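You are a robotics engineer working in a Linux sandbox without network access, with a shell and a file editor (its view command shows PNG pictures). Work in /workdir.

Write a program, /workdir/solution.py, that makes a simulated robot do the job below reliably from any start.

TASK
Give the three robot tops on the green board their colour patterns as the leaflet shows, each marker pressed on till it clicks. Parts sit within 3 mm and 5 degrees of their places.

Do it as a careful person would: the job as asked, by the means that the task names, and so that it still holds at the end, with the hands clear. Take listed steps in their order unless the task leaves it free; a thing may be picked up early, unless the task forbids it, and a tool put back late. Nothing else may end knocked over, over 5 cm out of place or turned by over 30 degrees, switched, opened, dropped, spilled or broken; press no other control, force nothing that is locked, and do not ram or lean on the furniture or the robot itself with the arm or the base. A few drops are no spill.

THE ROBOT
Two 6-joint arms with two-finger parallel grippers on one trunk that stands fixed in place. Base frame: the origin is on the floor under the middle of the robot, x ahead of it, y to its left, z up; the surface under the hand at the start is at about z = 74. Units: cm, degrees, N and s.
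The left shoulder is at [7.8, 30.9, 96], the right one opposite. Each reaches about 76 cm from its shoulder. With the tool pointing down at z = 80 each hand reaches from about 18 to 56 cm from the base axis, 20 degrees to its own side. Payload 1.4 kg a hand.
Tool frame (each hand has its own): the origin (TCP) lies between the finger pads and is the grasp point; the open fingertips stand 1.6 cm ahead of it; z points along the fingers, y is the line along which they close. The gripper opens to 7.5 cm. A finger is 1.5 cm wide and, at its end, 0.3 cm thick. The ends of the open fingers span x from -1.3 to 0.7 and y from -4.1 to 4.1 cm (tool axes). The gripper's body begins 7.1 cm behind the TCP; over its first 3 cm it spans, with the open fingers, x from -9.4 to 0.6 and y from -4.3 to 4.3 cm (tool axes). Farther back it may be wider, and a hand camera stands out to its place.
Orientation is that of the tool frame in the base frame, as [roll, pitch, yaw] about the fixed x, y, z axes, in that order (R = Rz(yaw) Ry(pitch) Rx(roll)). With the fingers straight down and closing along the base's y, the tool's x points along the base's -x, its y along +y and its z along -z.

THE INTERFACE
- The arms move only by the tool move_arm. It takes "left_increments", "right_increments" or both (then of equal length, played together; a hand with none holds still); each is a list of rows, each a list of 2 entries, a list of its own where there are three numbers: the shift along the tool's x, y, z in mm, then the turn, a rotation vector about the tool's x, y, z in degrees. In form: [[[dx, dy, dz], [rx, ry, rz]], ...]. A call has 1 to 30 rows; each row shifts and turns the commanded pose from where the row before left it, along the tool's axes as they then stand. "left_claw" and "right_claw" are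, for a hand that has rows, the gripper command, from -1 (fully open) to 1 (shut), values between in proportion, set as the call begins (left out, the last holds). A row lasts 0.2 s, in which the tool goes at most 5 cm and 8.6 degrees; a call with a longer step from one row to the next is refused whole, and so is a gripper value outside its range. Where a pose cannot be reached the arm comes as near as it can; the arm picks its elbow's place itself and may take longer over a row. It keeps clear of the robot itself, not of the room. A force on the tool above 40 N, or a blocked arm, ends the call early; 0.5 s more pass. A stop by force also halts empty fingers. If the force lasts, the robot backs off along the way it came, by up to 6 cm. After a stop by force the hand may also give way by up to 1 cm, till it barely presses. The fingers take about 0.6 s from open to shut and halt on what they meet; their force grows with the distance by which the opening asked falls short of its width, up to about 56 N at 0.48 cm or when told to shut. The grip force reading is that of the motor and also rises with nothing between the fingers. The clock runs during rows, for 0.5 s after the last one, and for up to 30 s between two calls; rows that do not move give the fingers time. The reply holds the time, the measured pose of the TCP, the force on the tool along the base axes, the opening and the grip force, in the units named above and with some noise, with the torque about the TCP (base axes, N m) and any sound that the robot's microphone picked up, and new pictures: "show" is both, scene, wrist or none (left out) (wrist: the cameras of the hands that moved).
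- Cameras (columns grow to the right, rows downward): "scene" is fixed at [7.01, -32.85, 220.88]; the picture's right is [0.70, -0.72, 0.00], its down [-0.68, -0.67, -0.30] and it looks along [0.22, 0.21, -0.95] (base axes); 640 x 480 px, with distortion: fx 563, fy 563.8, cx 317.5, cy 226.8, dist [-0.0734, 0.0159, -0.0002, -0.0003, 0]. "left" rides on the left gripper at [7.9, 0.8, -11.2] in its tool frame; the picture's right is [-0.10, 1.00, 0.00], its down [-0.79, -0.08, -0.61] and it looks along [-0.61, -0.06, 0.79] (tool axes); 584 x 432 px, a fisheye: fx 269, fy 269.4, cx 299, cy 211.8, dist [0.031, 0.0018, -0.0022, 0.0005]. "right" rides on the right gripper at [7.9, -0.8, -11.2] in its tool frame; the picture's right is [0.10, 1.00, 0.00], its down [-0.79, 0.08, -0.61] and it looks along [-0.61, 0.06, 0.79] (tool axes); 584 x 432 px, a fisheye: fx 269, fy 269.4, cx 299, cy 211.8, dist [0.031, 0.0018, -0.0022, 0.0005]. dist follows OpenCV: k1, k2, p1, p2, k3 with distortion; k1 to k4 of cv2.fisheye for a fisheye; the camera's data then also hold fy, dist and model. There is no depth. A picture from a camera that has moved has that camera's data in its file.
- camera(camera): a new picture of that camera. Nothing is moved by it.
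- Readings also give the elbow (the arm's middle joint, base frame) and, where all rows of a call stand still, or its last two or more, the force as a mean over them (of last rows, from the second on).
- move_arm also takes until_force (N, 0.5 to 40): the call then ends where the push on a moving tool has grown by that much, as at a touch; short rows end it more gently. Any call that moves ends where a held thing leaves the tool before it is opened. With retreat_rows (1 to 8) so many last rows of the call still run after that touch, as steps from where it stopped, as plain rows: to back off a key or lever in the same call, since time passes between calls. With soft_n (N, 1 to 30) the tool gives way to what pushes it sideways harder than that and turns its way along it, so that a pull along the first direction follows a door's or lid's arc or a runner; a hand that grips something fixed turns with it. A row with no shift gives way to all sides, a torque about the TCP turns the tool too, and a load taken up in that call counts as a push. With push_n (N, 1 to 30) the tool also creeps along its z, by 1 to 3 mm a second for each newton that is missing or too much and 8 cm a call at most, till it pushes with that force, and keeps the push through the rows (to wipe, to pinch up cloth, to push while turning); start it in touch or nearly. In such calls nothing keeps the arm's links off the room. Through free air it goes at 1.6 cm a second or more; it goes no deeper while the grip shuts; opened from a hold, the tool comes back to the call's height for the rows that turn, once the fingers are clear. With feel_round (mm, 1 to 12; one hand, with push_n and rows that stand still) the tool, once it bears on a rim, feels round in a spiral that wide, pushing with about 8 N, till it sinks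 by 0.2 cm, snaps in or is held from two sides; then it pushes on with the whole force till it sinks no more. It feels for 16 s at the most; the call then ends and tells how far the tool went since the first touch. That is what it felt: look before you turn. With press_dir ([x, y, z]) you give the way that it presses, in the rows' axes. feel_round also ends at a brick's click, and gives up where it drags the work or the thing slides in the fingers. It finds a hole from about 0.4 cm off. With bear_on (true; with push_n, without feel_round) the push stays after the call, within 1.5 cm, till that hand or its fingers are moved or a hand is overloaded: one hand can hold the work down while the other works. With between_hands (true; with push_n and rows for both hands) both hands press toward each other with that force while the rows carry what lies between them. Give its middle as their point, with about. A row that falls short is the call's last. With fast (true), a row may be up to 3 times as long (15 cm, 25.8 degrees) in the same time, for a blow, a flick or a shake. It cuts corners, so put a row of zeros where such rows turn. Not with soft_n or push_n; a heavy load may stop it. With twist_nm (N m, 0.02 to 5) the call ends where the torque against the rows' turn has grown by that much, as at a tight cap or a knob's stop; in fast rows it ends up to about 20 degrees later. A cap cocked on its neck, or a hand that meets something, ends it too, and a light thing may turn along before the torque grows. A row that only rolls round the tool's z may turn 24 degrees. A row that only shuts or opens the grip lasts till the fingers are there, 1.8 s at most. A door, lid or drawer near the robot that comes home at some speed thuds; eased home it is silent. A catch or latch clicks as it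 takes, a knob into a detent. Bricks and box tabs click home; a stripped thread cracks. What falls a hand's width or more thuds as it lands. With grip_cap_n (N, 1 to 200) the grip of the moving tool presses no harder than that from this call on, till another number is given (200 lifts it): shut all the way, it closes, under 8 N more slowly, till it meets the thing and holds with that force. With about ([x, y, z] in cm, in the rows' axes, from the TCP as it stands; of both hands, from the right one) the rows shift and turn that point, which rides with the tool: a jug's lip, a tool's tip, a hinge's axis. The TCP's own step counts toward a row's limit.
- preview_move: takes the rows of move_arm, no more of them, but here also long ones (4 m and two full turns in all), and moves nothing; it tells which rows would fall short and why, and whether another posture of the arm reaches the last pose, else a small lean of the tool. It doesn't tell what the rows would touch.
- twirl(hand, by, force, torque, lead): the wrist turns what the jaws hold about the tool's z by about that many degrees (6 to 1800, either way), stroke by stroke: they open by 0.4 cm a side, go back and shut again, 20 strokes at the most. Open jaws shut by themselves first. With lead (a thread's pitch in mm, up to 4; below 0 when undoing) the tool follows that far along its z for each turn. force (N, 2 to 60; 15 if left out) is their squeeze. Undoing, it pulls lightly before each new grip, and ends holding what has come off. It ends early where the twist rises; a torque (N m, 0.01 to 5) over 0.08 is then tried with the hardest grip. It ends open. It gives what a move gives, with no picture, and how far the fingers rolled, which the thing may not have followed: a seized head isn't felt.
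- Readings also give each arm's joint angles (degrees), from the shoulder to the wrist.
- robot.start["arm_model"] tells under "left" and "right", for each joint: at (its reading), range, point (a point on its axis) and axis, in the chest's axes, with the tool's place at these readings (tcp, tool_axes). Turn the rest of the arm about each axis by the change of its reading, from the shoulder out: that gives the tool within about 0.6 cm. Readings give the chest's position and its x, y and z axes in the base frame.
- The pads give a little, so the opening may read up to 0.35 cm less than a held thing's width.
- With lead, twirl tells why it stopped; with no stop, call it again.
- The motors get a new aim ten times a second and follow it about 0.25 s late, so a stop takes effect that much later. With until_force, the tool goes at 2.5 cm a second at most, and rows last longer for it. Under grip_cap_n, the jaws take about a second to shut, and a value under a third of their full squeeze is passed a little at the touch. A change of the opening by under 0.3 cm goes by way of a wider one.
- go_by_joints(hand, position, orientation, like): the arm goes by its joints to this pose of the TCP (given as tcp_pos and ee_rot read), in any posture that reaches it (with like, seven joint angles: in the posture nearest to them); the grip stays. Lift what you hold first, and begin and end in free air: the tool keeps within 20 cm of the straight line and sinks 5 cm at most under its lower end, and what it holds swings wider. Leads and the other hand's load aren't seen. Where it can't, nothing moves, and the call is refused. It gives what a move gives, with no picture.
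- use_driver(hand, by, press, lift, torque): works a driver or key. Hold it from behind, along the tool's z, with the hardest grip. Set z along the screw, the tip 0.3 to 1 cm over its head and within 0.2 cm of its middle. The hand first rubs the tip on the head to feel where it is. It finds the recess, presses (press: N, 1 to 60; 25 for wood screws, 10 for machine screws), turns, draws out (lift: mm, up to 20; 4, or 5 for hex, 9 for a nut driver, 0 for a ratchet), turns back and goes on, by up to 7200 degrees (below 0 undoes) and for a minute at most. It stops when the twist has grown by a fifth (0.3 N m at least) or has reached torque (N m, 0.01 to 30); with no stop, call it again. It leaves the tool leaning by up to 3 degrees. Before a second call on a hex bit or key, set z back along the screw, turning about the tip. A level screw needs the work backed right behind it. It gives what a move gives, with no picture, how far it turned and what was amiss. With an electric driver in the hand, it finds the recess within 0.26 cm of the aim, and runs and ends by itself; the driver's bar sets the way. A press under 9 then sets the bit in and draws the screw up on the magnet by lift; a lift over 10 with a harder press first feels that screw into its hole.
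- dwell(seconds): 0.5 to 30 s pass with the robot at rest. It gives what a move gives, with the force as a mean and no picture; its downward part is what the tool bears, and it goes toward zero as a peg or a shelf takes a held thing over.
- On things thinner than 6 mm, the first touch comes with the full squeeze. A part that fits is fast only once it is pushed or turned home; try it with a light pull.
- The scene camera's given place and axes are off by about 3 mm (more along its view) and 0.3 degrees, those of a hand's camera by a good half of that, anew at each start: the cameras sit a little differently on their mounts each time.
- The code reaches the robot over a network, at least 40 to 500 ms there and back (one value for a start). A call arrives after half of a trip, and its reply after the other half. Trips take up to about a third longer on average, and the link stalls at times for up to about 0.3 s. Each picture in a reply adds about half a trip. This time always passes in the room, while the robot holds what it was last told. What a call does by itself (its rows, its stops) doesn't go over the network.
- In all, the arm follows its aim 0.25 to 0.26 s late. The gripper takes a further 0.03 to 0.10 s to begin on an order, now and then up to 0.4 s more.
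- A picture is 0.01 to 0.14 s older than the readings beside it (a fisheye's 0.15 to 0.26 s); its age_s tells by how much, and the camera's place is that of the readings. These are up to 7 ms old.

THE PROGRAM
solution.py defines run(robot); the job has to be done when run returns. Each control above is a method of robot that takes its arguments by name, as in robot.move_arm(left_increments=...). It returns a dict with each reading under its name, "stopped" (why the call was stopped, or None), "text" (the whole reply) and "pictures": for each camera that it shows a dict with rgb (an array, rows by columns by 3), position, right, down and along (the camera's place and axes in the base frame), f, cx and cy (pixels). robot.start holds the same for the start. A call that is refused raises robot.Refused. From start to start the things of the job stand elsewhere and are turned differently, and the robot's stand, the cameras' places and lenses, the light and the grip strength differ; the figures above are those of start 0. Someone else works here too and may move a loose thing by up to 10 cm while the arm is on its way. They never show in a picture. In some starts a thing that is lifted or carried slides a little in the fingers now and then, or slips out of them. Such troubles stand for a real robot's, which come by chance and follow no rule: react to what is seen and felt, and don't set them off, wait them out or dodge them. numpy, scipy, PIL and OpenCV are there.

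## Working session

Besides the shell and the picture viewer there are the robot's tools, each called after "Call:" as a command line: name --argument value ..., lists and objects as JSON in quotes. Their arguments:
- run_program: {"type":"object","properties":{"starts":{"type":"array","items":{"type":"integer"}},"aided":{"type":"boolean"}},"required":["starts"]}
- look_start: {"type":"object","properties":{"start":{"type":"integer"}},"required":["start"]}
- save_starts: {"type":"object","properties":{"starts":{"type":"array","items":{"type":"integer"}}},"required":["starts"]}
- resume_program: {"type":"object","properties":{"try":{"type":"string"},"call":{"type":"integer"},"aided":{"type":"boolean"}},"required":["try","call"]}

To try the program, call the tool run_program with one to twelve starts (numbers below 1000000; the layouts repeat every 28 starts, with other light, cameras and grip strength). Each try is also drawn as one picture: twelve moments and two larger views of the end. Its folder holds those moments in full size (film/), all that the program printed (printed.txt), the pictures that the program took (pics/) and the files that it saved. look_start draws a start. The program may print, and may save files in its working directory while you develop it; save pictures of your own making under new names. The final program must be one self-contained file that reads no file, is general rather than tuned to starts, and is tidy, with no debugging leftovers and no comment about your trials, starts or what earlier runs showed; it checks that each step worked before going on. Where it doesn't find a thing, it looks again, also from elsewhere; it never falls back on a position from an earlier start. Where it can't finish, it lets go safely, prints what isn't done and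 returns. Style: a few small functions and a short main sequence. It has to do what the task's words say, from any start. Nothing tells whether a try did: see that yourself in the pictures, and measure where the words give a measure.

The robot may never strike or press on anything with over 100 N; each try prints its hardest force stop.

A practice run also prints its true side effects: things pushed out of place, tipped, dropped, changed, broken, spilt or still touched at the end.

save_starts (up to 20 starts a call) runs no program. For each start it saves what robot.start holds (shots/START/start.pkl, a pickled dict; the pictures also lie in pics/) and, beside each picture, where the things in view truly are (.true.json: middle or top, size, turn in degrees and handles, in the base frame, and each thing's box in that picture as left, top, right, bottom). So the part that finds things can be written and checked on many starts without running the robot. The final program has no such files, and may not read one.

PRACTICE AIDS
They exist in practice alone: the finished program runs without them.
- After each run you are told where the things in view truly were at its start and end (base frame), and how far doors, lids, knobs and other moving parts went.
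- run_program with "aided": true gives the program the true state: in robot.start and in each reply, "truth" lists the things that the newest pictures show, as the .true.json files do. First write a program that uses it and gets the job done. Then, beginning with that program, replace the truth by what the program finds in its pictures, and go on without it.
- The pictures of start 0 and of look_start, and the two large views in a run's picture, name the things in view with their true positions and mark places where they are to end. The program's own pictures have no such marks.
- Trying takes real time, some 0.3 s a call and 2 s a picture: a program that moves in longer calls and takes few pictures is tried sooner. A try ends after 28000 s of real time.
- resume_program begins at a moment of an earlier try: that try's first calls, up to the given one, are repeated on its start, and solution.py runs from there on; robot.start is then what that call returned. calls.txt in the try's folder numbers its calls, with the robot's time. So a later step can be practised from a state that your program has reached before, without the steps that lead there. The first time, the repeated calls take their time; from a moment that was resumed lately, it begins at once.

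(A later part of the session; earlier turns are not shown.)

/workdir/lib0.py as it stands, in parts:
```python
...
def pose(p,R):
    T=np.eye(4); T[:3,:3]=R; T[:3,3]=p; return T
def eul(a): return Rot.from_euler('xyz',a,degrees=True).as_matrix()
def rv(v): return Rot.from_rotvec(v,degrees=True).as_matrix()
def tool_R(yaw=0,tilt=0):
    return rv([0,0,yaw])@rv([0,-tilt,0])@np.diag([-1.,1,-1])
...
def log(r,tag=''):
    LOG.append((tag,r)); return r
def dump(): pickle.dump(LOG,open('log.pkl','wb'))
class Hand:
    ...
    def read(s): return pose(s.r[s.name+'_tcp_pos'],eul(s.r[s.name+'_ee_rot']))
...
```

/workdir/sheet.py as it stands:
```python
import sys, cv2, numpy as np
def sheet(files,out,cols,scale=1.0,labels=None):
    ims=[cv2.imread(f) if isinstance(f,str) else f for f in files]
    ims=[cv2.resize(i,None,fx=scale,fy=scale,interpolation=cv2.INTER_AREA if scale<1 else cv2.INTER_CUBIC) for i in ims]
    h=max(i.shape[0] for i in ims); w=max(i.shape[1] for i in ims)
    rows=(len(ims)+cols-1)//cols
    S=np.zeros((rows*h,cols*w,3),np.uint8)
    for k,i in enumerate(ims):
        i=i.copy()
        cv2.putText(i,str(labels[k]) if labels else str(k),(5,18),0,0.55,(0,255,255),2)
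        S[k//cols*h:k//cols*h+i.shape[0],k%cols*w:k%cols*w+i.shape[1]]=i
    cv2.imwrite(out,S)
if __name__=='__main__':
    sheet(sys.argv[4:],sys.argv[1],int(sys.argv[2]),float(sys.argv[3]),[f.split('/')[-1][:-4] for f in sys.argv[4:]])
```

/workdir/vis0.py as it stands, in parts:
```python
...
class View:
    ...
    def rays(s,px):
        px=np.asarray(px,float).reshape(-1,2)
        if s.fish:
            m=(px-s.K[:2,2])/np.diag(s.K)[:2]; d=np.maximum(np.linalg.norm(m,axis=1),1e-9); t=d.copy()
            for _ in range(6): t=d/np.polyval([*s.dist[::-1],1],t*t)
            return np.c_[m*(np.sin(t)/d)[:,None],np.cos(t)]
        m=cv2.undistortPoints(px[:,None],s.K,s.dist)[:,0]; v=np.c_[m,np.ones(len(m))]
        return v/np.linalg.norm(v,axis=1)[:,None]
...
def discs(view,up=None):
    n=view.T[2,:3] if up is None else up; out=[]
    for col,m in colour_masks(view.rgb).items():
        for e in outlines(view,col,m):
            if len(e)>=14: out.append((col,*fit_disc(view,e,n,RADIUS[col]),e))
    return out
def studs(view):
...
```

View /workdir/tmp/a.png

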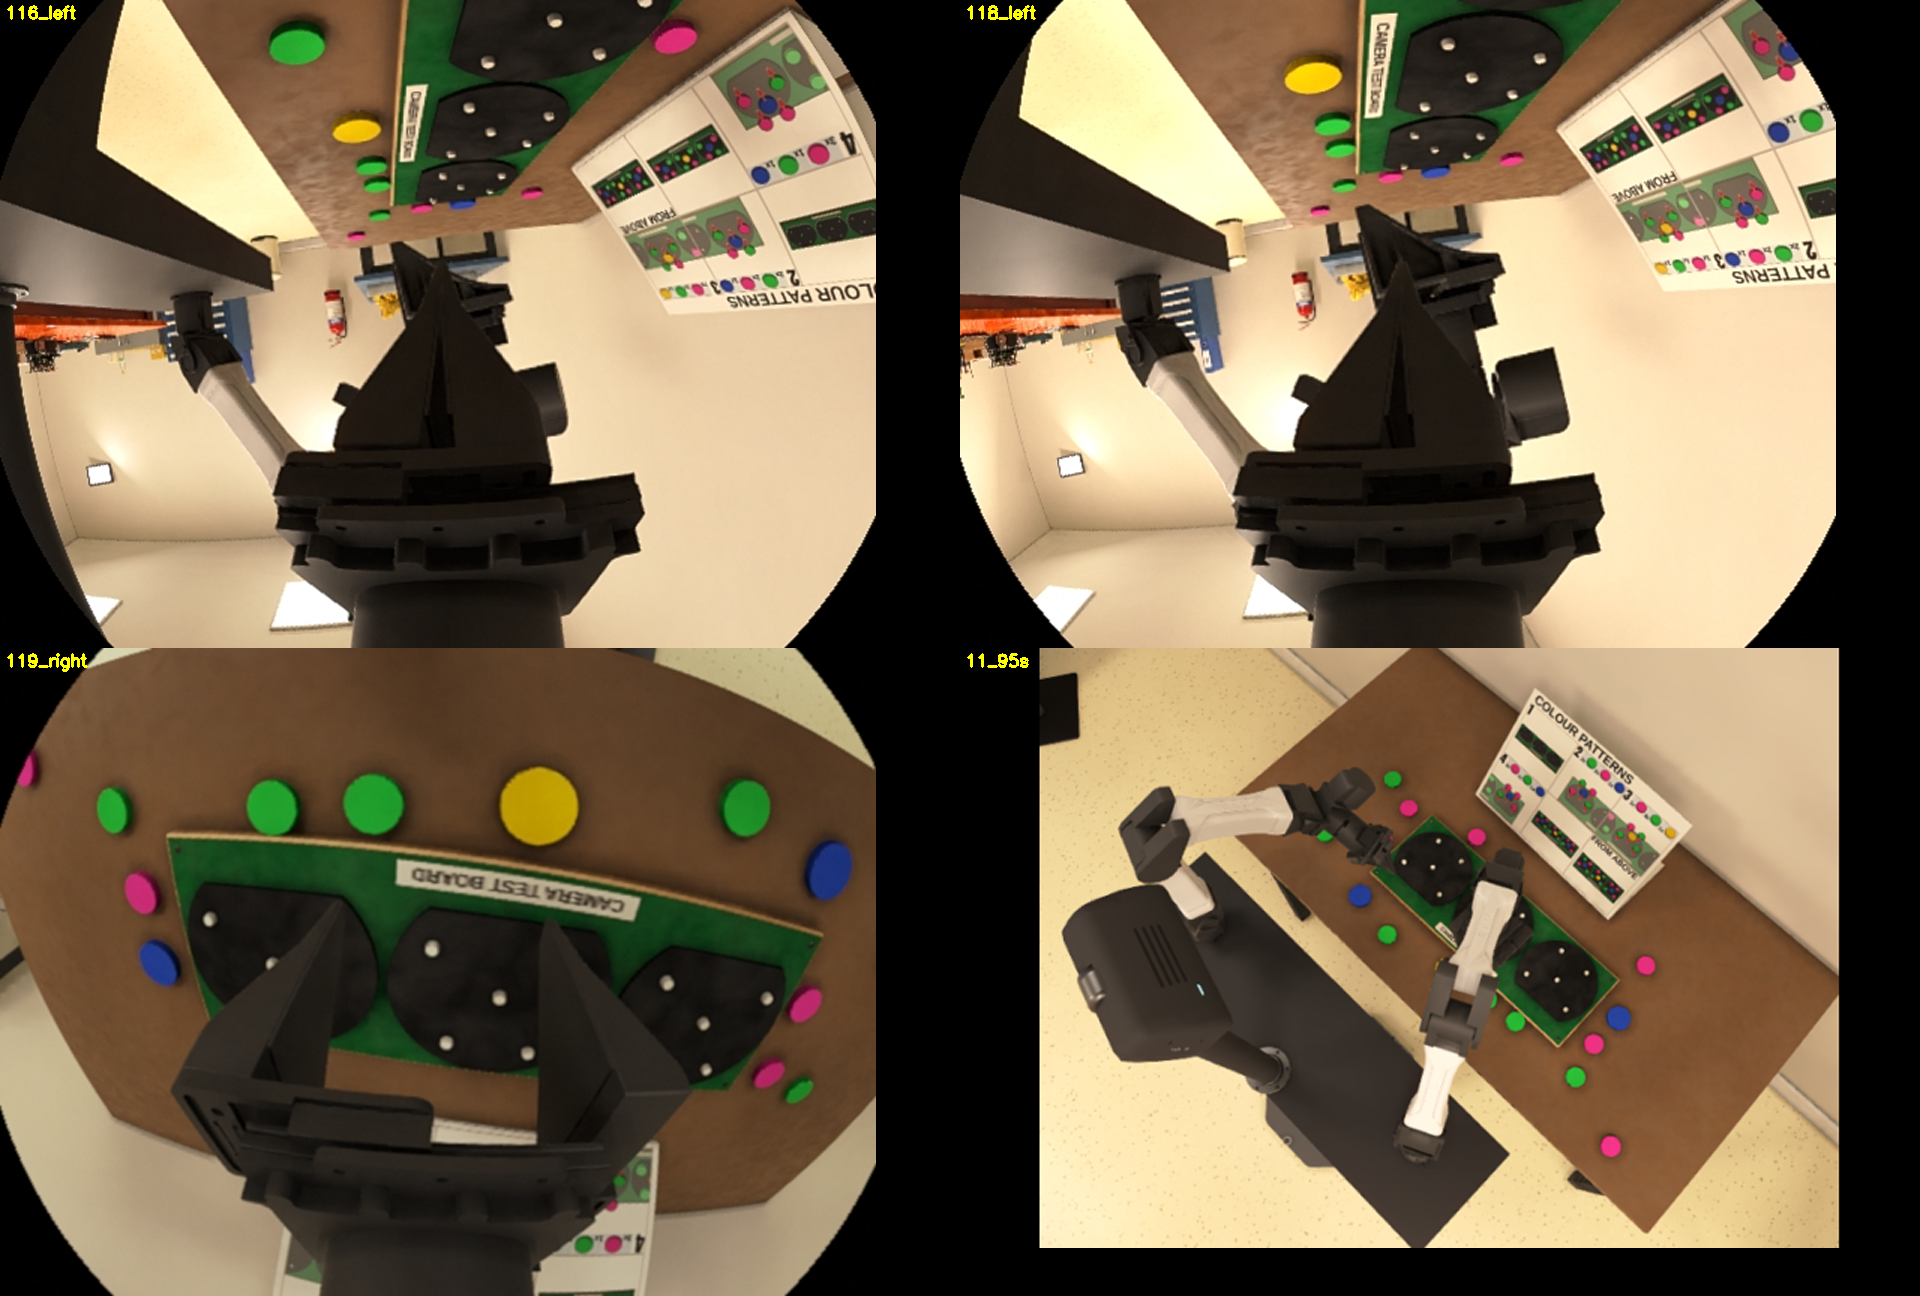

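```bash
cd /workdir; cat >> lib0.py <<'E'
BASE={'left':np.array([6,30,96.]),'right':np.array([6,-30,96.])}
def ik(T,base):
    """joint angles (right-arm signs): yaw, shoulder, elbow, pitch, swing, roll"""
    x,z=T[:3,0],T[:3,2]; w=T[:3,3]-16.63*z-4.4*x-base
    a=np.arctan2(w[1],w[0]); B=rv([0,0,np.degrees(a)]); w,x,z=w@B,x@B,z@B
    swing=np.arccos(np.clip(z[1],-1,1)); dip=np.arctan2(-z[2],z[0])
    u,v=w[0]-2-7.4*np.cos(dip),w[2]+7.4*np.sin(dip); d=np.hypot(u,v); L1,L2=26.4,25.22
    if d>L1+L2-.02: return None
    sh=np.arctan2(u,v)-np.arccos((d*d+L1*L1-L2*L2)/(2*d*L1))
    el=np.pi-np.arccos((L1*L1+L2*L2-d*d)/(2*L1*L2))+np.arctan2(6,24.5)
    x0=np.array([-np.sin(dip),0,-np.cos(dip)])
    roll=-np.arctan2(np.cross(x0,x)@z,x0@x)
    return np.degrees([a,sh,el,dip+np.pi/2-sh-el,np.pi-swing,-roll])
def fk(q,base):
    a,sh,el,pt,sw,ro=q
    T=pose(base,rv([0,0,a]))@pose([2,0,0],rv([0,sh,0]))@pose([0,0,26.4],rv([0,el-90,0]))@pose([24.5,0,6],rv([0,pt,0]))
    T=T@pose([7.4,0,0],rv([0,0,sw-90]))@pose([0,0,0],rv([ro,0,0]))
    return T@pose([16.63,0,-4.4],np.array([[0,0,1],[0,1,0],[-1,0,0.]]))
E
cat > an7.py <<'E'
from vis0 import *
L=pickle.load(open('runs/005_start0/log.pkl','rb'))
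rd=lambda r,h='right':pose(r[h+'_tcp_pos'],eul(r[h+'_ee_rot']))
for tag,r in L[1:8:2]+L[13:20:2]:
    q=ik(rd(r),BASE['right']); print(q,r['right_joint angles'],np.abs(fk(q,BASE['right'])-rd(r)).max().round(3))
r=L[-3][1]; print(ik(rd(r,'left'),BASE['left']),r['left_joint angles'])
cal=[([36,-17,97],0,0),([40,-12,90],20,10),([44,-8,84],30,15),([48,-24,82],0,15),([50,-26,80],0,25),([47,-9,80],20,30),([48,-28,86],-40,10),([46,-28,84],60,0),([46,-28,84],-70,0),([50,-15,92],10,30)]
cmds=[pose(p,tool_R(y,t)) for p,y,t in cal]
T=pose([46.3,-22,82],tool_R(0,15)); cmds.append(T.copy()); T[2,3]=79.5; cmds.append(T.copy())
for ax in (0,1,2):
    for d in (.2,.2,.2,.2,-.2,-.2,-.2,-.2,-.2,-.2,.5,-.5):
        T[ax,3]+=d*(1 if ax<2 else .8); cmds.append(T.copy())
mv=[(t,r) for t,r in L[1:] if not t.startswith('look')]
qp=None
for (tag,r),T in zip(mv,cmds):
    qc=ik(T,BASE['right']); q=ik(rd(r),BASE['right'])
    if qp is not None and (tag[0] in 'cpb' or tag[0]=='0'): print(f'{tag:7s} dcmd',np.round(qc-qp,1),' err',q-qc)
    qp=qc
E
python an7.py
```

```text
[20.8  20.74 82.39 77.2  90.55 21.1 ] [20.8, 20.7, 0.0, 82.4, 77.2, 89.5, 21.1] 0.004
[27.42 25.61 88.09 55.4  89.26  7.97] [27.4, 25.6, 0.0, 88.1, 55.4, 90.7, 8.0] 0.003
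[29.68 36.99 86.25 42.56 89.36  0.56] [29.7, 37.0, 0.0, 86.3, 42.5, 90.6, 0.5] 0.003
[ 8.23 37.   91.69 36.68 88.47  7.38] [8.2, 37.0, 0.0, 91.7, 36.7, 91.5, 7.4] 0.004
[ 1.36 35.46 83.67 52.58 83.83 40.25] [1.4, 35.5, 0.0, 83.7, 52.6, 96.2, 40.3] 0.004
[  7.49  39.37  82.81  56.48  89.44 -51.61] [7.5, 39.3, 0.0, 82.9, 56.4, 90.5, -51.7] 0.004
[-2.64 38.83 86.55 55.99 89.4  66.47] [-2.6, 38.9, 0.0, 86.5, 56.1, 90.6, 66.5] 0.004
[19.5  27.59 87.49 36.55 84.77  9.23] [19.5, 27.6, 0.0, 87.5, 36.6, 95.2, 9.2] 0.004
[-16.64   2.87 120.02  23.49  42.16  49.38] [16.7, 2.9, 0.0, 120.0, 23.5, 42.2, -49.4]
cal1    dcmd [  6.9   5.6   7.  -22.6  -1.3 -13.2]  err [-0.19 -1.27 -0.51  0.78  0.58  0.48]
cal2    dcmd [  2.5  11.   -3.  -13.1   1.3  -7.4]  err [-0.39 -0.85  0.63  1.02 -0.62  0.5 ]
cal3    dcmd [-21.9  -1.3   7.1  -5.7  -2.1   7.8]  err [ 0.09  0.47 -1.05  0.8   0.57 -0.48]
cal4    dcmd [ -2.6  -1.7  10.  -18.3  -0.3  -2.8]  err [ 0.2   1.46 -0.6   0.91  0.48  0.72]
cal5    dcmd [22.3  0.6  0.7 -6.2 -1.6  1.8]  err [-0.11  0.03  0.75  1.07  0.63  0.12]
cal6    dcmd [-26.5   1.4 -21.2  42.   -2.7  34.1]  err [-0.06 -1.37  1.44 -0.83  0.43 -0.74]
cal7    dcmd [  6.4   2.7   1.3   3.5   6.6 -93.1]  err [-0.35 -0.15 -0.74 -0.46 -0.56  0.55]
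cal8    dcmd [-10.8  -2.2   3.8  -1.5   0.  119.2]  err [ 0.31  1.55 -0.77  0.6  -0.6  -0.59]
cal9    dcmd [ 22.7 -11.2   1.1 -19.5  -4.9 -58.6]  err [-0.27  1.53 -0.9   0.65 -0.37  0.75]
pre     dcmd [-8.5  7.9  8.7 -1.6  2.   2.4]  err [ 0.09 -0.57 -1.35  1.03 -0.65 -0.15]
base    dcmd [ 0.   2.7  2.  -4.7  0.   0. ]  err [ 0.08 -0.98 -1.11  1.39 -0.61 -0.15]
0 0.2   dcmd [-0.1  0.4 -0.6  0.3  0.  -0.1]  err [ 0.05 -1.07 -0.43  1.   -0.56 -0.17]
0 0.2   dcmd [-0.1  0.4 -0.6  0.3  0.  -0.1]  err [ 0.12 -1.22  0.36  0.55 -0.55 -0.09]
0 0.2   dcmd [-0.1  0.4 -0.6  0.3  0.  -0.1]  err [ 0.16 -1.27  0.99  0.29 -0.6  -0.04]
0 0.2   dcmd [-0.1  0.4 -0.6  0.3  0.  -0.1]  err [ 0.22 -1.3   1.05  0.08 -0.65  0.02]
0 -0.2  dcmd [ 0.1 -0.4  0.6 -0.3 -0.   0.1]  err [ 0.11 -0.92  0.32  0.4  -0.55  0.  ]
0 -0.2  dcmd [ 0.1 -0.4  0.6 -0.3 -0.   0.1]  err [ 0.05 -0.54 -0.39  0.73 -0.54 -0.06]
0 -0.2  dcmd [ 0.1 -0.4  0.6 -0.3 -0.   0.1]  err [ 0.02 -0.18 -0.94  0.81 -0.54 -0.1 ]
0 -0.2  dcmd [ 0.1 -0.4  0.6 -0.3 -0.   0.1]  err [-0.    0.22 -1.03  1.02 -0.52 -0.19]
0 -0.2  dcmd [ 0.1 -0.4  0.6 -0.3 -0.   0.1]  err [ 0.01  0.58 -1.19  1.01 -0.48 -0.17]
0 -0.2  dcmd [ 0.1 -0.4  0.6 -0.3 -0.   0.1]  err [-0.09  0.86 -1.    0.94 -0.48 -0.24]
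0 0.5   dcmd [-0.1  0.9 -1.6  0.7  0.  -0.1]  err [ 0.02 -0.03  0.63  0.21 -0.51 -0.14]
0 -0.5  dcmd [ 0.1 -0.9  1.6 -0.7 -0.   0.1]  err [-0.07  0.89 -1.04  0.96 -0.49 -0.22]
```

```bash
cd /workdir; cat > an8.py <<'E'
from vis0 import *
from scipy.sparse import lil_matrix
L=pickle.load(open('runs/005_start0/log.pkl','rb'))
truth=pickle.load(open('runs/004_start0/log.pkl','rb'))[0][1]['truth']; M=np.array([t['centre'] for t in truth])
loc=np.array([[0,0],[-3.5,5.477],[-3.5,-5.477],[5.477,3.5],[5.477,-3.5]])
def model(b):
    x,y,a,z,sp=b
    P=np.vstack([loc+[0,k*sp] for k in (1,0,-1)])
    return np.c_[P@rv([0,0,a])[:2,:2].T+[x,y],np.full(15,z)]
b0=[49.75,-9.06,0,76.2,18.3]
obs=[];Ts=[];tags=[]; rng=np.random.default_rng(0)
last=None
for tag,rep in L[1:]:
    if not tag.startswith('look'): last=rep; continue
    if 'right' not in rep['pictures']: continue
    v=View(rep['pictures']['right'])
    D=[d for d in discs(v) if d[2]>0.75 and len(d[4])>30 and np.linalg.norm(d[1])<60]; S=studs(v)
    rd=np.array([d[1]/np.linalg.norm(d[1]) for d in D]).reshape(-1,3); rs=v.rays([s[0] for s in S])
    rg=np.array([np.linalg.norm(d[1]) for d in D]); best=None
    piv=np.array(last['right_tcp_pos'])
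    for w0 in ([0,0,0],[-3,4,0],[2,4,0],[-3,0,0],[0,2,0]):
      T=pose(piv+rv(w0)@(v.T[:3,3]-piv),rv(w0)@v.T[:3,:3])
      for gate in (0.12,0.06,0.03,0.012):
        o=[]
        for R_,W,off in ((rd,M,0),(rs,model(b0),15)):
            c=(W-T[:3,3])@T[:3,:3]; dist=np.linalg.norm(c,axis=1); c/=dist[:,None]
            for k,q in enumerate(R_):
                e=np.linalg.norm(c-q,axis=1); j=e.argmin()
                if e[j]<gate and (off or abs(rg[k]/dist[j]-1)<.2): o.append((j+off,q,rg[k] if not off else S[k][1]))
        if len(o)<3: break
        W=np.vstack([M,model(b0)])[[a[0] for a in o]]; q=np.array([a[1] for a in o])
        def res(x):
            c=(W-v.T[:3,3]-x[:3])@rv(x[3:])@v.T[:3,:3]
            return np.r_[(c/np.linalg.norm(c,axis=1)[:,None]-q).ravel()*269,x/3]
        x=least_squares(res,np.zeros(6),loss='soft_l1').x
        T=pose(v.T[:3,3]+x[:3],rv(x[3:])@v.T[:3,:3])
      if best is None or len(o)>len(best[0]): best=(o,T)
    obs.append(best[0]);Ts.append(best[1]);tags.append((tag[5:],v.T,last))
pickle.dump((obs,Ts,tags),open('tmp/obs.pkl','wb'))
N=11
def allres(x,free):
    St=model(x[:5])+(x[5:50].reshape(15,3) if free else 0); W=np.vstack([M+np.c_[x[50:80].reshape(15,2),np.zeros(15)],St]); out=[x[5:50]*.3,x[50:80]/.03*.3]
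    for k,(o,T) in enumerate(zip(obs[:N],Ts)):
        y=x[80+6*k:86+6*k]; c=(W[[a[0] for a in o]]-T[:3,3]-y[:3])@rv(y[3:])@T[:3,:3]
        out.append((c/np.linalg.norm(c,axis=1)[:,None]-np.array([a[1] for a in o])).ravel()*269)
    return np.concatenate(out)
for free in (1,0):
    s=least_squares(allres,np.r_[b0,np.zeros(75+6*N)],args=(free,),loss='soft_l1',f_scale=.4,max_nfev=30); x=s.x
    print('board',x[:5],'rms',np.sqrt(np.mean(s.fun[75:]**2)*3)); 
    if free: print((x[5:50].reshape(15,3)@rv([0,0,x[2]])).T)
W=np.vstack([M+np.c_[x[50:80].reshape(15,2),np.zeros(15)],model(x[:5])])
for k,(o,T) in enumerate(zip(obs,Ts)):
    def res(y):
        c=(W[[a[0] for a in o]]-T[:3,3]-y[:3])@rv(y[3:])@T[:3,:3]
        return (c/np.linalg.norm(c,axis=1)[:,None]-np.array([a[1] for a in o])).ravel()*269
    y=least_squares(res,np.zeros(6),loss='soft_l1',f_scale=.4).x
    Tt=pose(T[:3,3]+y[:3],rv(y[3:])@T[:3,:3]); tag,Tr,rep=tags[k]
    tool=pose(rep['right_tcp_pos'],eul(rep['right_ee_rot'])); true=Tt@np.linalg.inv(Tr)@tool
    q=ik(tool,BASE['right']); qt=ik(true,BASE['right'])
    if k<12 or k%2==0: print(f'{tag:7s}',len(o),'read',tool[:3,3],'err',true[:3,3]-tool[:3,3],'dq',qt-q,'rr',np.median([a[2]/np.linalg.norm(W[a[0]]-Tt[:3,3]) for a in o if a[0]<15]or[0]).round(3))
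E
python an8.py
```

```text
board [49.74 -9.03  0.01 76.21 18.3 ] rms 0.3697682921197818
[[-0.   -0.03  0.01 -0.01 -0.02  0.02  0.03  0.02  0.01  0.   -0.01  0.    0.01 -0.01 -0.01]
 [ 0.01 -0.01  0.03 -0.04 -0.02  0.01  0.04 -0.    0.   -0.01 -0.01  0.    0.01 -0.01 -0.01]
 [-0.02  0.01 -0.05  0.01 -0.03 -0.02 -0.06 -0.02 -0.02 -0.    0.05  0.01  0.05  0.03  0.05]]
board [49.72 -9.06  0.04 76.24 18.29] rms 0.39319206275210544
cal0    25 read [ 35.6  -16.89  96.98] err [ 0.31 -0.52 -0.11] dq [-0.06  5.38 -6.38  6.16 -1.82 -0.47] rr 1.036
cal1    23 read [ 40.01 -11.91  91.03] err [ 0.25 -1.07 -0.39] dq [-0.76  5.13 -6.59  7.18 -1.7  -0.83] rr 1.02
cal2    21 read [43.68 -8.69 84.3 ] err [ 0.25 -1.35 -0.58] dq [-0.92  4.83 -6.9   7.79 -1.81 -1.09] rr 1.007
cal3    15 read [ 48.15 -23.78  82.09] err [-0.12 -0.24 -0.54] dq [ 0.33  4.86 -7.21  7.73 -1.54 -0.2 ] rr 0.989
cal4    9 read [ 49.58 -25.69  79.12] err [-0.18  0.08 -0.98] dq [ 0.69  4.63 -6.71  7.66 -1.52  0.22] rr 0.0
cal5    15 read [46.13 -9.34 79.46] err [ 0.15 -1.04 -1.21] dq [-0.67  4.35 -6.05  7.38 -1.3  -1.25] rr 1.028
cal6    13 read [ 47.77 -27.97  86.35] err [ 0.03  0.06 -0.37] dq [ 0.67  5.18 -7.65  7.42 -1.52  0.17] rr 1.036
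cal7    13 read [ 46.63 -28.3   84.39] err [-0.16 -0.3  -0.09] dq [ 0.11  4.56 -6.81  7.19 -1.27  0.22] rr 1.036
cal8    8 read [ 45.8  -27.97  83.25] err [-0.03  0.17 -0.42] dq [ 0.96  5.27 -7.67  7.6  -1.71  0.32] rr 1.06
cal9    18 read [ 50.15 -15.23  91.24] err [ 0.06 -0.73 -1.3 ] dq [-0.24  5.07 -6.14  6.6  -1.66 -0.45] rr 1.016
base    14 read [ 46.72 -22.05  80.58] err [-0.09 -0.3  -0.47] dq [ 0.34  4.61 -7.02  7.87 -1.72 -0.25] rr 1.008
dwell   15 read [ 46.72 -22.05  80.58] err [-0.06 -0.29 -0.47] dq [ 0.34  4.56 -6.91  7.68 -1.74 -0.24] rr 1.021
0 0.2   14 read [ 46.68 -22.11  80.38] err [-0.04 -0.3  -0.46] dq [ 0.33  4.63 -7.07  7.8  -1.73 -0.28] rr 1.03
0 0.2   14 read [ 46.51 -22.14  79.96] err [-0.05 -0.28 -0.45] dq [ 0.36  4.61 -7.06  7.84 -1.76 -0.18] rr 1.01
0 -0.2  13 read [ 46.8  -22.1   79.99] err [-0.05 -0.29 -0.47] dq [ 0.34  4.64 -7.1   7.84 -1.73 -0.25] rr 1.021
0 -0.2  14 read [ 46.84 -22.09  79.98] err [-0.08 -0.32 -0.5 ] dq [ 0.31  4.62 -7.    7.79 -1.73 -0.27] rr 1.006
0 -0.2  14 read [ 46.31 -22.11  79.56] err [-0.08 -0.37 -0.53] dq [ 0.24  4.67 -6.95  7.75 -1.72 -0.28] rr 1.016
0 0.5   14 read [ 45.94 -22.24  79.26] err [-0.07 -0.35 -0.51] dq [ 0.27  4.61 -6.87  7.66 -1.74 -0.25] rr 1.017
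1 0.2   14 read [ 45.93 -22.03  79.29] err [-0.05 -0.55 -0.56] dq [-0.01  4.67 -6.86  7.63 -1.69 -0.35] rr 1.035
1 0.2   13 read [ 45.88 -21.79  79.29] err [-0.04 -0.6  -0.53] dq [-0.09  4.63 -6.87  7.68 -1.68 -0.35] rr 1.026
1 -0.2  14 read [ 45.81 -21.6   79.31] err [-0.03 -0.56 -0.51] dq [-0.03  4.63 -6.93  7.75 -1.72 -0.27] rr 1.016
1 -0.2  14 read [ 45.86 -21.81  79.28] err [-0.11 -0.33 -0.55] dq [ 0.3   4.62 -6.81  7.65 -1.73 -0.19] rr 1.015
1 -0.2  14 read [ 45.84 -22.15  79.25] err [-0.1  -0.29 -0.55] dq [ 0.35  4.65 -6.85  7.65 -1.74 -0.14] rr 1.018
1 0.5   14 read [ 45.78 -22.08  79.15] err [-0.05 -0.46 -0.52] dq [ 0.1   4.66 -6.94  7.73 -1.68 -0.3 ] rr 1.034
2 0.2   14 read [ 45.75 -22.39  79.16] err [-0.07 -0.28 -0.57] dq [ 0.35  4.75 -6.97  7.71 -1.68 -0.21] rr 1.033
2 0.2   14 read [ 45.73 -22.4   79.19] err [-0.07 -0.3  -0.59] dq [ 0.33  4.78 -6.96  7.66 -1.69 -0.24] rr 1.032
2 -0.2  14 read [ 45.73 -22.41  79.21] err [-0.09 -0.29 -0.58] dq [ 0.36  4.72 -6.88  7.64 -1.74 -0.15] rr 1.018
2 -0.2  14 read [ 45.72 -22.43  79.19] err [-0.08 -0.29 -0.55] dq [ 0.35  4.7  -6.92  7.7  -1.73 -0.17] rr 1.017
2 -0.2  14 read [ 45.71 -22.42  79.16] err [-0.08 -0.31 -0.52] dq [ 0.32  4.66 -6.93  7.74 -1.72 -0.18] rr 1.017
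2 0.5   14 read [ 45.87 -22.44  79.17] err [-0.08 -0.29 -0.54] dq [ 0.35  4.65 -6.91  7.71 -1.75 -0.14] rr 1.016
side2   19 read [ 37.95 -12.16  89.21] err [ 0.51 -0.94 -0.23] dq [-0.54  5.57 -7.42  7.11 -2.32 -0.78] rr 1.039
```

```bash
cd /workdir; cat >> an7.py <<'E'
def jac(q,base):
    T=fk(q,base); J=[]
    for d in np.eye(6)*1e-3:
        U=fk(q+d,base); J.append(np.r_[(U[:3,3]-T[:3,3])/100,Rot.from_matrix(U[:3,:3]@T[:3,:3].T).as_rotvec()]/np.radians(1e-3))
    return np.array(J).T
E=[];TAU=[]
for (tag,r),T in zip(mv,cmds):
    qc=ik(T,BASE['right']); q=ik(rd(r),BASE['right'])
    E.append(np.radians(q-qc)); TAU.append(jac(q,BASE['right']).T@np.r_[r['right_mean force'],r['right_ft_torque']])
E=np.array(E);TAU=np.array(TAU)
for j in range(6):
    p=np.polyfit(E[:,j],TAU[:,j],1); print(j,p,np.std(TAU[:,j]-np.polyval(p,E[:,j])))
E
python an7.py | tail -6
cat > an9.py <<'E'
from vis0 import *
# platform corners seen in scene pictures
def tri(obs):
    A=np.zeros((3,3));b=np.zeros(3)
    for i,px in obs:
        v=View(pickle.load(open(f'shots/{i}/start.pkl','rb'))['pictures']['scene']); d=v.T[:3,:3]@v.rays([px])[0]
        P=np.eye(3)-np.outer(d,d); A+=P; b+=P@v.T[:3,3]
    return np.linalg.solve(A,b)
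print(tri([(0,(376,405)),(22,(240,337)),(3,(170,379))]))
print(tri([(7,(401,313)),(15,(380,347))]), tri([(7,(402,372)),(15,(380,363))]))
E
python an9.py; python sheet.py tmp/a.png 2 1.5 shots/7/pics/000_scene.png shots/22/pics/000_scene.png shots/15/pics/000_scene.png shots/14/pics/000_scene.png
```

```text
0 [33.    0.05] 0.1210277477517708
1 [-10.59  -0.11] 0.3774449197655943
2 [81.04  0.05] 0.5997471629003583
3 [-19.38  -0.14] 0.7701964261356917
4 [0.77 0.01] 0.06583752241636456
5 [4.91 0.  ] 0.0643098313650401
[ 15.49 -43.9   79.58]
[16.31 41.24 84.5 ] [15.87 38.18 76.31]
```

View /workdir/tmp/a.png

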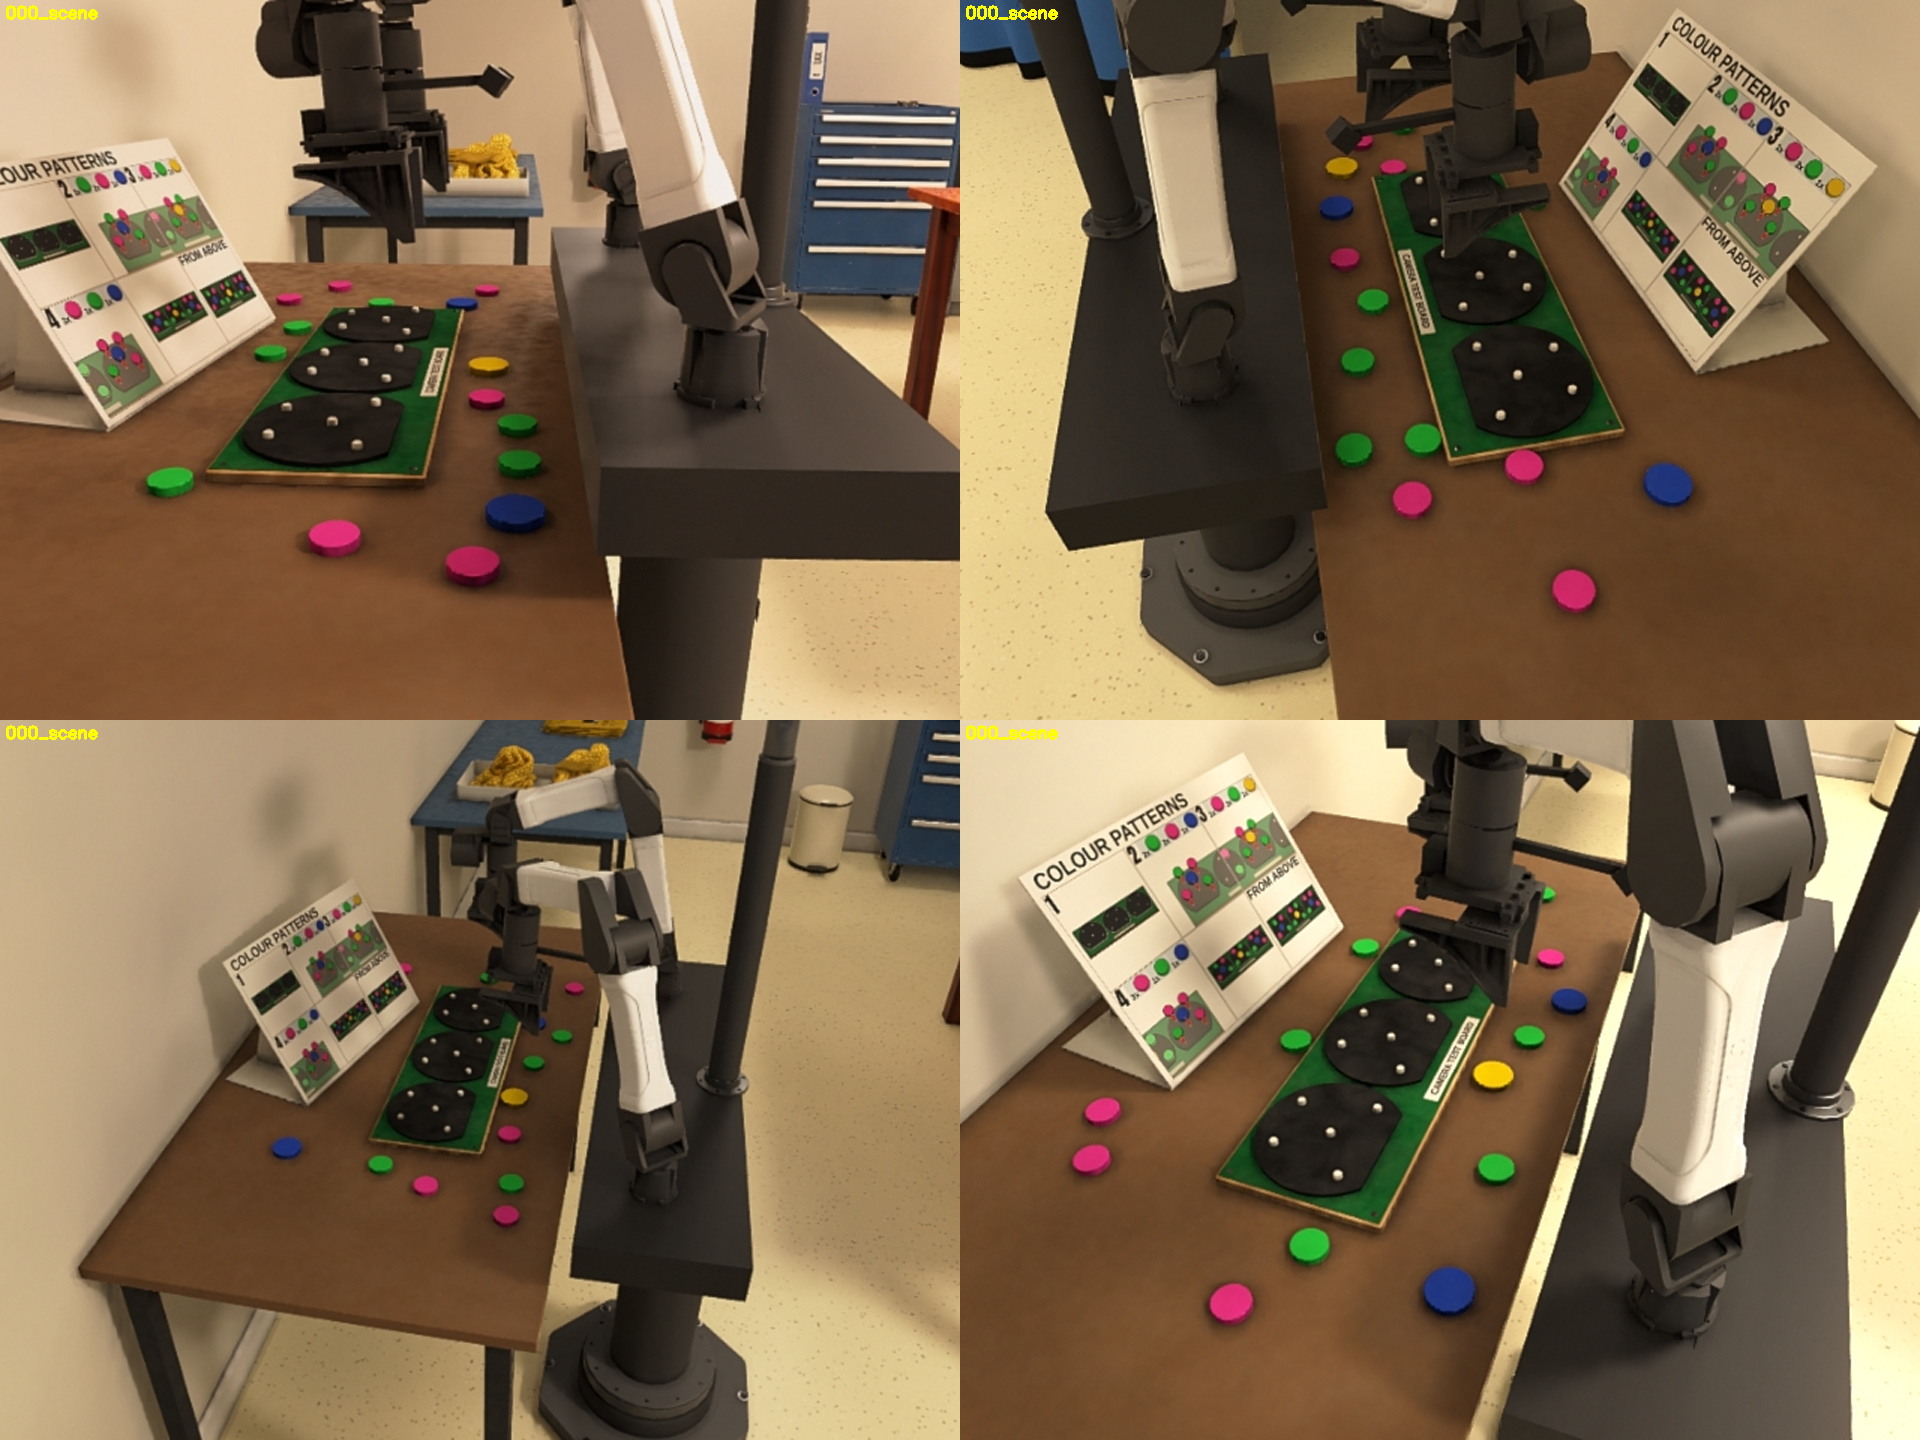

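```bash
mkdir -p /workdir/src; cd /workdir/src; cat > a_geometry.py <<'E'
"""Press the colour markers onto the three robot tops, as the leaflet shows.

Each wrist picture is matched against the studs and markers, which gives the arm's true
pose. All aiming is done in that measured pose. Units: cm, degrees, N.
"""
from dataclasses import dataclass
from itertools import product

import cv2
import numpy as np
from scipy.ndimage import map_coordinates
from scipy.optimize import least_squares
from scipy.spatial.transform import Rotation

# The leaflet's steps in their order, each as: centre, far left, far right, near left, near right.
PATTERNS = {
    "left": ("blue", "green", "pink", "pink", "green"),
    "middle": ("yellow", "pink", "green", "green", "green"),
    "right": ("blue", "pink", "pink", "green", "pink"),
}
# Studs in the board's frame (x away from the robot, y to the left), in the same order.
STUDS = np.array([(x, y + top) for top in (18.3, 0.0, -18.3) for x, y in
                  ((0, 0), (5.477, 3.5), (5.477, -3.5), (-3.5, 5.477), (-3.5, -5.477))])
BOARD_HALF = np.array([10.5, 28.3])
RADIUS = {"green": 2.0, "pink": 2.0, "blue": 2.5, "yellow": 2.5}
TABLE_Z = 74.0
LOOSE_Z = TABLE_Z + 0.5      # middle of a marker that lies on the table
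STUD_Z = TABLE_Z + 2.22      # middle of a stud
SEATED_Z = TABLE_Z + 2.4     # middle of a marker that is home
UP = np.array([0.0, 0.0, 1.0])


# ---------------------------------------------------------------- geometry

def turn(vector):
    """Rotation matrix of a rotation vector in degrees."""
    return cv2.Rodrigues(np.radians(np.asarray(vector, float)))[0]


def pose(position, rotation=np.eye(3)):
    matrix = np.eye(4)
    matrix[:3, :3], matrix[:3, 3] = rotation, position
    return matrix


def apply(matrix, points):
    return np.asarray(points) @ matrix[:3, :3].T + matrix[:3, 3]


def unit(vectors):
    return vectors / np.linalg.norm(vectors, axis=-1, keepdims=True)


def attitude(yaw, tilt):
    """Tool axes with a level closing line; the fingers lean by tilt towards the heading yaw."""
    return turn([0, 0, yaw]) @ turn([0, -tilt, 0]) @ np.diag([-1.0, 1.0, -1.0])


def forward(joints, base):
    """Tool pose at the joint angles: waist, shoulder, elbow, wrist pitch, swing and roll."""
    waist, shoulder, elbow, pitch, swing, roll = joints
    return (pose(base, turn([0, 0, waist])) @ pose([2, 0, 0], turn([0, shoulder, 0]))
            @ pose([0, 0, 26.4], turn([0, elbow - 90, 0])) @ pose([24.5, 0, 6], turn([0, pitch, 0]))
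            @ pose([7.4, 0, 0], turn([0, 0, swing - 90]) @ turn([roll, 0, 0]))
            @ pose([16.63, 0, -4.4], turn([0, 90, 0])))


def inverse(tool, base):
    """Joint angles for a tool pose; beyond its reach the arm is stretched towards it."""
    wrist = apply(tool, [-4.4, 0, -16.63]) - base
    waist = np.degrees(np.arctan2(wrist[1], wrist[0]))
    wrist, x, z = np.array([wrist, tool[:3, 0], tool[:3, 2]]) @ turn([0, 0, waist])
    dip = np.arctan2(-z[2], z[0])
    out, high = wrist[0] - 2 - 7.4 * np.cos(dip), wrist[2] + 7.4 * np.sin(dip)
    upper, fore = 26.4, np.hypot(24.5, 6)
    span = np.clip(np.hypot(out, high), 2.0, upper + fore - 1e-6)
    shoulder = np.arctan2(out, high) - np.arccos((span**2 + upper**2 - fore**2) / (2 * span * upper))
    elbow = np.arccos((span**2 - upper**2 - fore**2) / (2 * upper * fore)) + np.arctan2(6, 24.5)
    unrolled = np.array([-np.sin(dip), 0, -np.cos(dip)])
    roll = np.arctan2(np.cross(unrolled, x) @ z, unrolled @ x)
    rest = [shoulder, elbow, dip + np.pi / 2 - shoulder - elbow, np.arccos(np.clip(-z[1], -1, 1)), roll]
    return np.r_[waist, np.degrees(rest)]
E
cat > b_vision.py <<'E'


# ---------------------------------------------------------------- pictures

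HUES = {"green": (100, 150, 0.0), "pink": (310, 350, 0.58),
        "blue": (212, 245, 0.52), "yellow": (34, 65, 0.85)}       # hue range, least saturation
CONTRAST = {"green": (-1, 1, -1), "pink": (1, -1.6, 1), "blue": (-0.5, -0.5, 1), "yellow": (0.3, 0.7, -1.3)}


@dataclass
class Sighting:
    """A stud or a marker in the camera's frame; the distance is judged from its size."""
    kind: str
    ray: np.ndarray
    distance: float
    pixels: float        # apparent radius


class Picture:
    """A fisheye picture of a wrist camera and what is found in it."""

    def __init__(self, data):
        self.rgb = data["rgb"].astype(np.float32)
        self.focal = np.array([data["f"], data["fy"]])
        self.middle = np.array([data["cx"], data["cy"]])
        self.lens = [*data["dist"][::-1], 1.0]
        axes = np.c_[data["right"], data["down"], data["along"]]
        self.pose = pose(data["position"], Rotation.from_matrix(axes).as_matrix())
        self.outlines = {colour: self._outlines(colour, mask) for colour, mask in self._masks().items()}

    def rays(self, pixels):
        flat = (np.reshape(pixels, (-1, 2)) - self.middle) / self.focal
        bent = angle = np.maximum(np.linalg.norm(flat, axis=1), 1e-9)
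        for _ in range(6):
            angle = bent / np.polyval(self.lens, angle**2)
        return np.c_[flat * (np.sin(angle) / bent)[:, None], np.cos(angle)]

    def project(self, points):
        off = np.maximum(np.hypot(points[:, 0], points[:, 1]), 1e-9)
        angle = np.arctan2(off, points[:, 2])
        return points[:, :2] * (angle * np.polyval(self.lens, angle**2) / off)[:, None] * self.focal + self.middle

    def _masks(self):
        smooth = cv2.GaussianBlur(self.rgb, (0, 0), 0.8)
        hue, saturation, value = cv2.split(cv2.cvtColor(smooth, cv2.COLOR_RGB2HSV))
        masks = {colour: (hue > low) & (hue < high) & (saturation > least) & (value > 28)
                 for colour, (low, high, least) in HUES.items()}
        masks["green"] &= smooth[..., 1] > 1.68 * (smooth[..., 0] + smooth[..., 2]) + 1   # purer than the board
        return {colour: cv2.morphologyEx(mask.astype(np.uint8), cv2.MORPH_OPEN, np.ones((3, 3)))
                for colour, mask in masks.items()}

    def _outlines(self, colour, mask):
        """Rays through the sub-pixel edge of each patch of a colour."""
        score = cv2.GaussianBlur(self.rgb @ np.float32(CONTRAST[colour]), (0, 0), 0.6)
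        steps, found = np.arange(-3, 4.01, 0.25), []
        for contour in cv2.findContours(mask, cv2.RETR_EXTERNAL, cv2.CHAIN_APPROX_NONE)[0]:
            if cv2.contourArea(contour) < 30:
                continue
            points = contour[:, 0].astype(float)
            along = np.roll(points, -2, 0) - np.roll(points, 2, 0)
            normal = unit(np.c_[-along[:, 1], along[:, 0]] + 1e-6)
            probe = points[:, None] + steps[:, None] * normal[:, None]
            profile = map_coordinates(score, [probe[..., 1], probe[..., 0]], order=1, mode="nearest")
            drop = profile[:, :-4] - profile[:, 4:]
            weight = np.clip(drop - 0.5 * drop.max(1, keepdims=True), 0, None) + 1e-6
            edge = points + normal * (weight @ steps[2:-2] / weight.sum(1) + 0.2)[:, None]
            keep = (points > 2).all(1) & (points < np.array(mask.shape[::-1]) - 3).all(1) & (drop.max(1) > 4)
            if keep.sum() >= max(16, 0.5 * len(keep)):
                found.append(self.rays(edge[keep]))
        return found

    def miss(self, rays, centre, normal, radius, either_rim=True):
        """Pixels by which rays pass outside a marker's silhouette, or its upper rim if that is nearer."""
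        sink = np.minimum(rays @ normal, -0.03)
        flat, middle = rays - np.outer(rays @ normal, normal), centre - (centre @ normal) * normal
        top, bottom = (centre @ normal + 0.5) / sink, (centre @ normal - 0.5) / sink

        def gap(reach):
            aside = flat * reach[:, None] - middle
            size = np.maximum(np.linalg.norm(aside, axis=1), 1e-9)
            slant = np.hypot(1, (aside * rays).sum(1) / size / sink)
            return self.focal[0] * (size - radius) / slant / np.abs(reach)

        outer = gap(np.clip(flat @ middle / np.maximum((flat**2).sum(1), 1e-9), top, bottom))
        upper = gap(top) if either_rim else outer
        return np.where(np.abs(outer) < np.abs(upper), outer, upper)

    def markers(self, normal):
        """The patches that have the shape of a marker whose axis is normal."""
        found = []
        for colour, outlines in self.outlines.items():
            for rays in outlines:
                radius, ray = RADIUS[colour], unit(rays.mean(0))
                centre = ray * radius / np.sin(np.percentile(np.arccos(np.clip(rays @ ray, -1, 1)), 92))
                if ray @ normal > -0.12 or np.linalg.norm(centre) > 75:
                    continue
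                for either_rim, loss in ((False, "soft_l1"), (True, "cauchy")):
                    fit = least_squares(lambda c: self.miss(rays, c, normal, radius, either_rim), centre,
                                        loss=loss, f_scale=0.5, max_nfev=12)
                    centre = fit.x
                distance = np.linalg.norm(centre)
                pixels, on_edge = self.focal[0] * radius / distance, np.abs(fit.fun) < 1.0
                if on_edge.mean() > 0.62 and on_edge.sum() > 2.6 * pixels:
                    found.append(Sighting(colour, centre / distance, distance, pixels))
        return found

    def studs(self):
        """Small white spots on black."""
        grey, least, most = self.rgb.mean(2), self.rgb.min(2), self.rgb.max(2)
        ground = cv2.morphologyEx(cv2.GaussianBlur(grey, (0, 0), 1), cv2.MORPH_OPEN, np.ones((37, 37)))
        white = (least > 1.6 * ground + 22) & (least > 0.55 * most)
        _, labels, stats, _ = cv2.connectedComponentsWithStats(white.astype(np.uint8))
        found = []
        for label, (x, y, w, h, area) in enumerate(stats):
            inside = min(x, y, grey.shape[1] - x - w, grey.shape[0] - y - h) >= 5
            if not (inside and 5 <= area <= 900 and area > 0.5 * w * h and max(w, h) < 1.9 * min(w, h)):
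                continue
            window = np.s_[y - 5:y + h + 5, x - 5:x + w + 5]
            away = cv2.distanceTransform((labels[window] != label).astype(np.uint8), cv2.DIST_L2, 3)
            ring, patch = (away > 2.5) & (away < 4.5), grey[window]
            top, base = np.percentile(patch[away == 0], 80), np.median(patch[ring])
            if base > 0.33 * top or np.percentile(most[window][ring], 70) > 0.55 * top:
                continue
            weight = np.clip(2.5 * (patch - base) / (top - base) - 0.4, 0, 1) * (away < 2.5)
            centre = (np.mgrid[window][::-1] * weight).sum((1, 2)) / weight.sum()
            pixels = np.sqrt(weight.sum() / np.pi)
            found.append(Sighting("stud", self.rays(centre)[0], self.focal[0] * 0.57 / pixels, pixels))
        return found
E
cat > c_arm.py <<'E'


# ---------------------------------------------------------------- the arm

LOW = np.array([-140.0, -85.0, 20.0, -85.0, 5.0, -115.0])       # usable joint ranges
HIGH = np.array([140.0, 115.0, 172.0, 86.0, 175.0, 115.0])
STILL = [[0.0, 0.0, 0.0], [0.0, 0.0, 0.0]]


class Arm:
    """One arm, steered in joint space. Its readings differ from the truth by offsets, and its
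    joints rest short of their command by a friction lag; both are learnt as it works."""

    def __init__(self, robot, name):
        self.robot, self.name = robot, name
        self.side = 1 if name == "left" else -1
        self.base = np.array([6.0, 30.0 * self.side, 96.0])
        self.offsets = np.zeros(6)
        self.lag = np.outer([1, 1], [0.25, 1.25, 1.05, 0.9, 0.55, 0.55])   # going down, going up
        self.take(robot.start)
        self.command = self.reading
        self.mount = np.linalg.inv(self.reading) @ Picture(robot.start["pictures"][name]).pose
        self.held = None

    def take(self, reply):
        self.reply = reply
        axes = Rotation.from_euler("xyz", reply[self.name + "_ee_rot"], degrees=True).as_matrix()
        self.reading = pose(reply[self.name + "_tcp_pos"], axes)
        self.joints = inverse(self.reading, self.base)
        self.width = reply[self.name + "_gripper_width"]

    @property
    def tool(self):
        return forward(self.joints + self.offsets, self.base)

    def joints_for(self, tool):
        return inverse(tool, self.base) - self.offsets

    def play(self, path, opening=None, rest=0, look=False, **options):
        """Command a list of joint angles, a row for each (more where the step is too long)."""
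        rows = []
        for joints in path:
            step = np.linalg.inv(self.command) @ forward(np.clip(joints, LOW - 2, HIGH + 2), self.base)
            spin = Rotation.from_matrix(step[:3, :3]).as_rotvec(degrees=True)
            parts = int(max(np.linalg.norm(step[:3, 3]) / 4.8, np.linalg.norm(spin) / 8.3)) + 1
            rows += [[(10 * step[:3, 3] @ turn(spin * k / parts) / parts).tolist(), (spin / parts).tolist()]
                     for k in range(parts)]
            self.command = self.command @ step
        rows += [STILL] * rest
        if opening is not None:
            options[self.name + "_claw"] = float(np.clip(1 - opening / 3.75, -1, 1))
        heard = ""
        for first in range(0, len(rows), 30):
            if look and first + 30 >= len(rows):
                options["show"] = "wrist"
            self.take(self.robot.move_arm(**{self.name + "_increments": rows[first:first + 30]}, **options))
            heard += self.reply["text"]
            if self.reply["stopped"]:
                self.command = self.reading
                break
        return heard

    def follow(self, tools, rest=2, **options):
        """Go through true tool poses, leading each joint by its friction lag."""
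        last, lead, path = self.joints, inverse(self.command, self.base) - self.joints, []
        start, way = self.joints, np.zeros(6)
        for tool in tools:
            joints = self.joints_for(tool)
            moves = np.abs(joints - last) > 0.06
            way = np.where(moves, np.sign(joints - last), way)
            lead = np.where(moves, np.where(way > 0, self.lag[1], -self.lag[0]), lead * (0.7 + 0.3 * np.abs(way)))
            last = np.where(moves, joints, last)
            path.append(last + lead)
        heard = self.play(path, rest=rest, **options)
        return heard, way, start
E
cd ..; cat > an10.py <<'E'
import pickle,sys,time
exec(''.join(open('src/'+f).read() for f in ('a_geometry.py','b_vision.py')))
np.set_printoptions(precision=2,suppress=True,linewidth=160)
L=pickle.load(open('runs/005_start0/log.pkl','rb'))
for tag,r in L[2:20:4]:
    t=time.time(); p=Picture(r['pictures']['right']); m=p.markers(p.pose[2,:3]); s=p.studs(); print(tag,time.time()-t,len(m),len(s),[f'{x.kind[0]}{x.distance:.0f}' for x in m])
b=np.array([6,-30,96.]); q=np.array([10,30,80,40,95,20.]); print(inverse(forward(q,b),b))
E
python an10.py
```

```text
look cal0 0.3497741222381592 15 14 ['g68', 'g62', 'g37', 'g46', 'g42', 'g36', 'p56', 'p56', 'p62', 'p57', 'p48', 'p60', 'b50', 'b48', 'y36']
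look cal2 0.20195722579956055 8 15 ['g51', 'g51', 'g28', 'p44', 'p47', 'p43', 'b34', 'y20']
look cal4 0.14284777641296387 3 11 ['p49', 'p30', 'p21']
look cal6 0.1898484230041504 5 9 ['g32', 'g23', 'p31', 'p45', 'b32']
look cal8 0.16567468643188477 5 9 ['g32', 'g22', 'p35', 'p56', 'p33']
[10. 30. 80. 40. 95. 20.]
```

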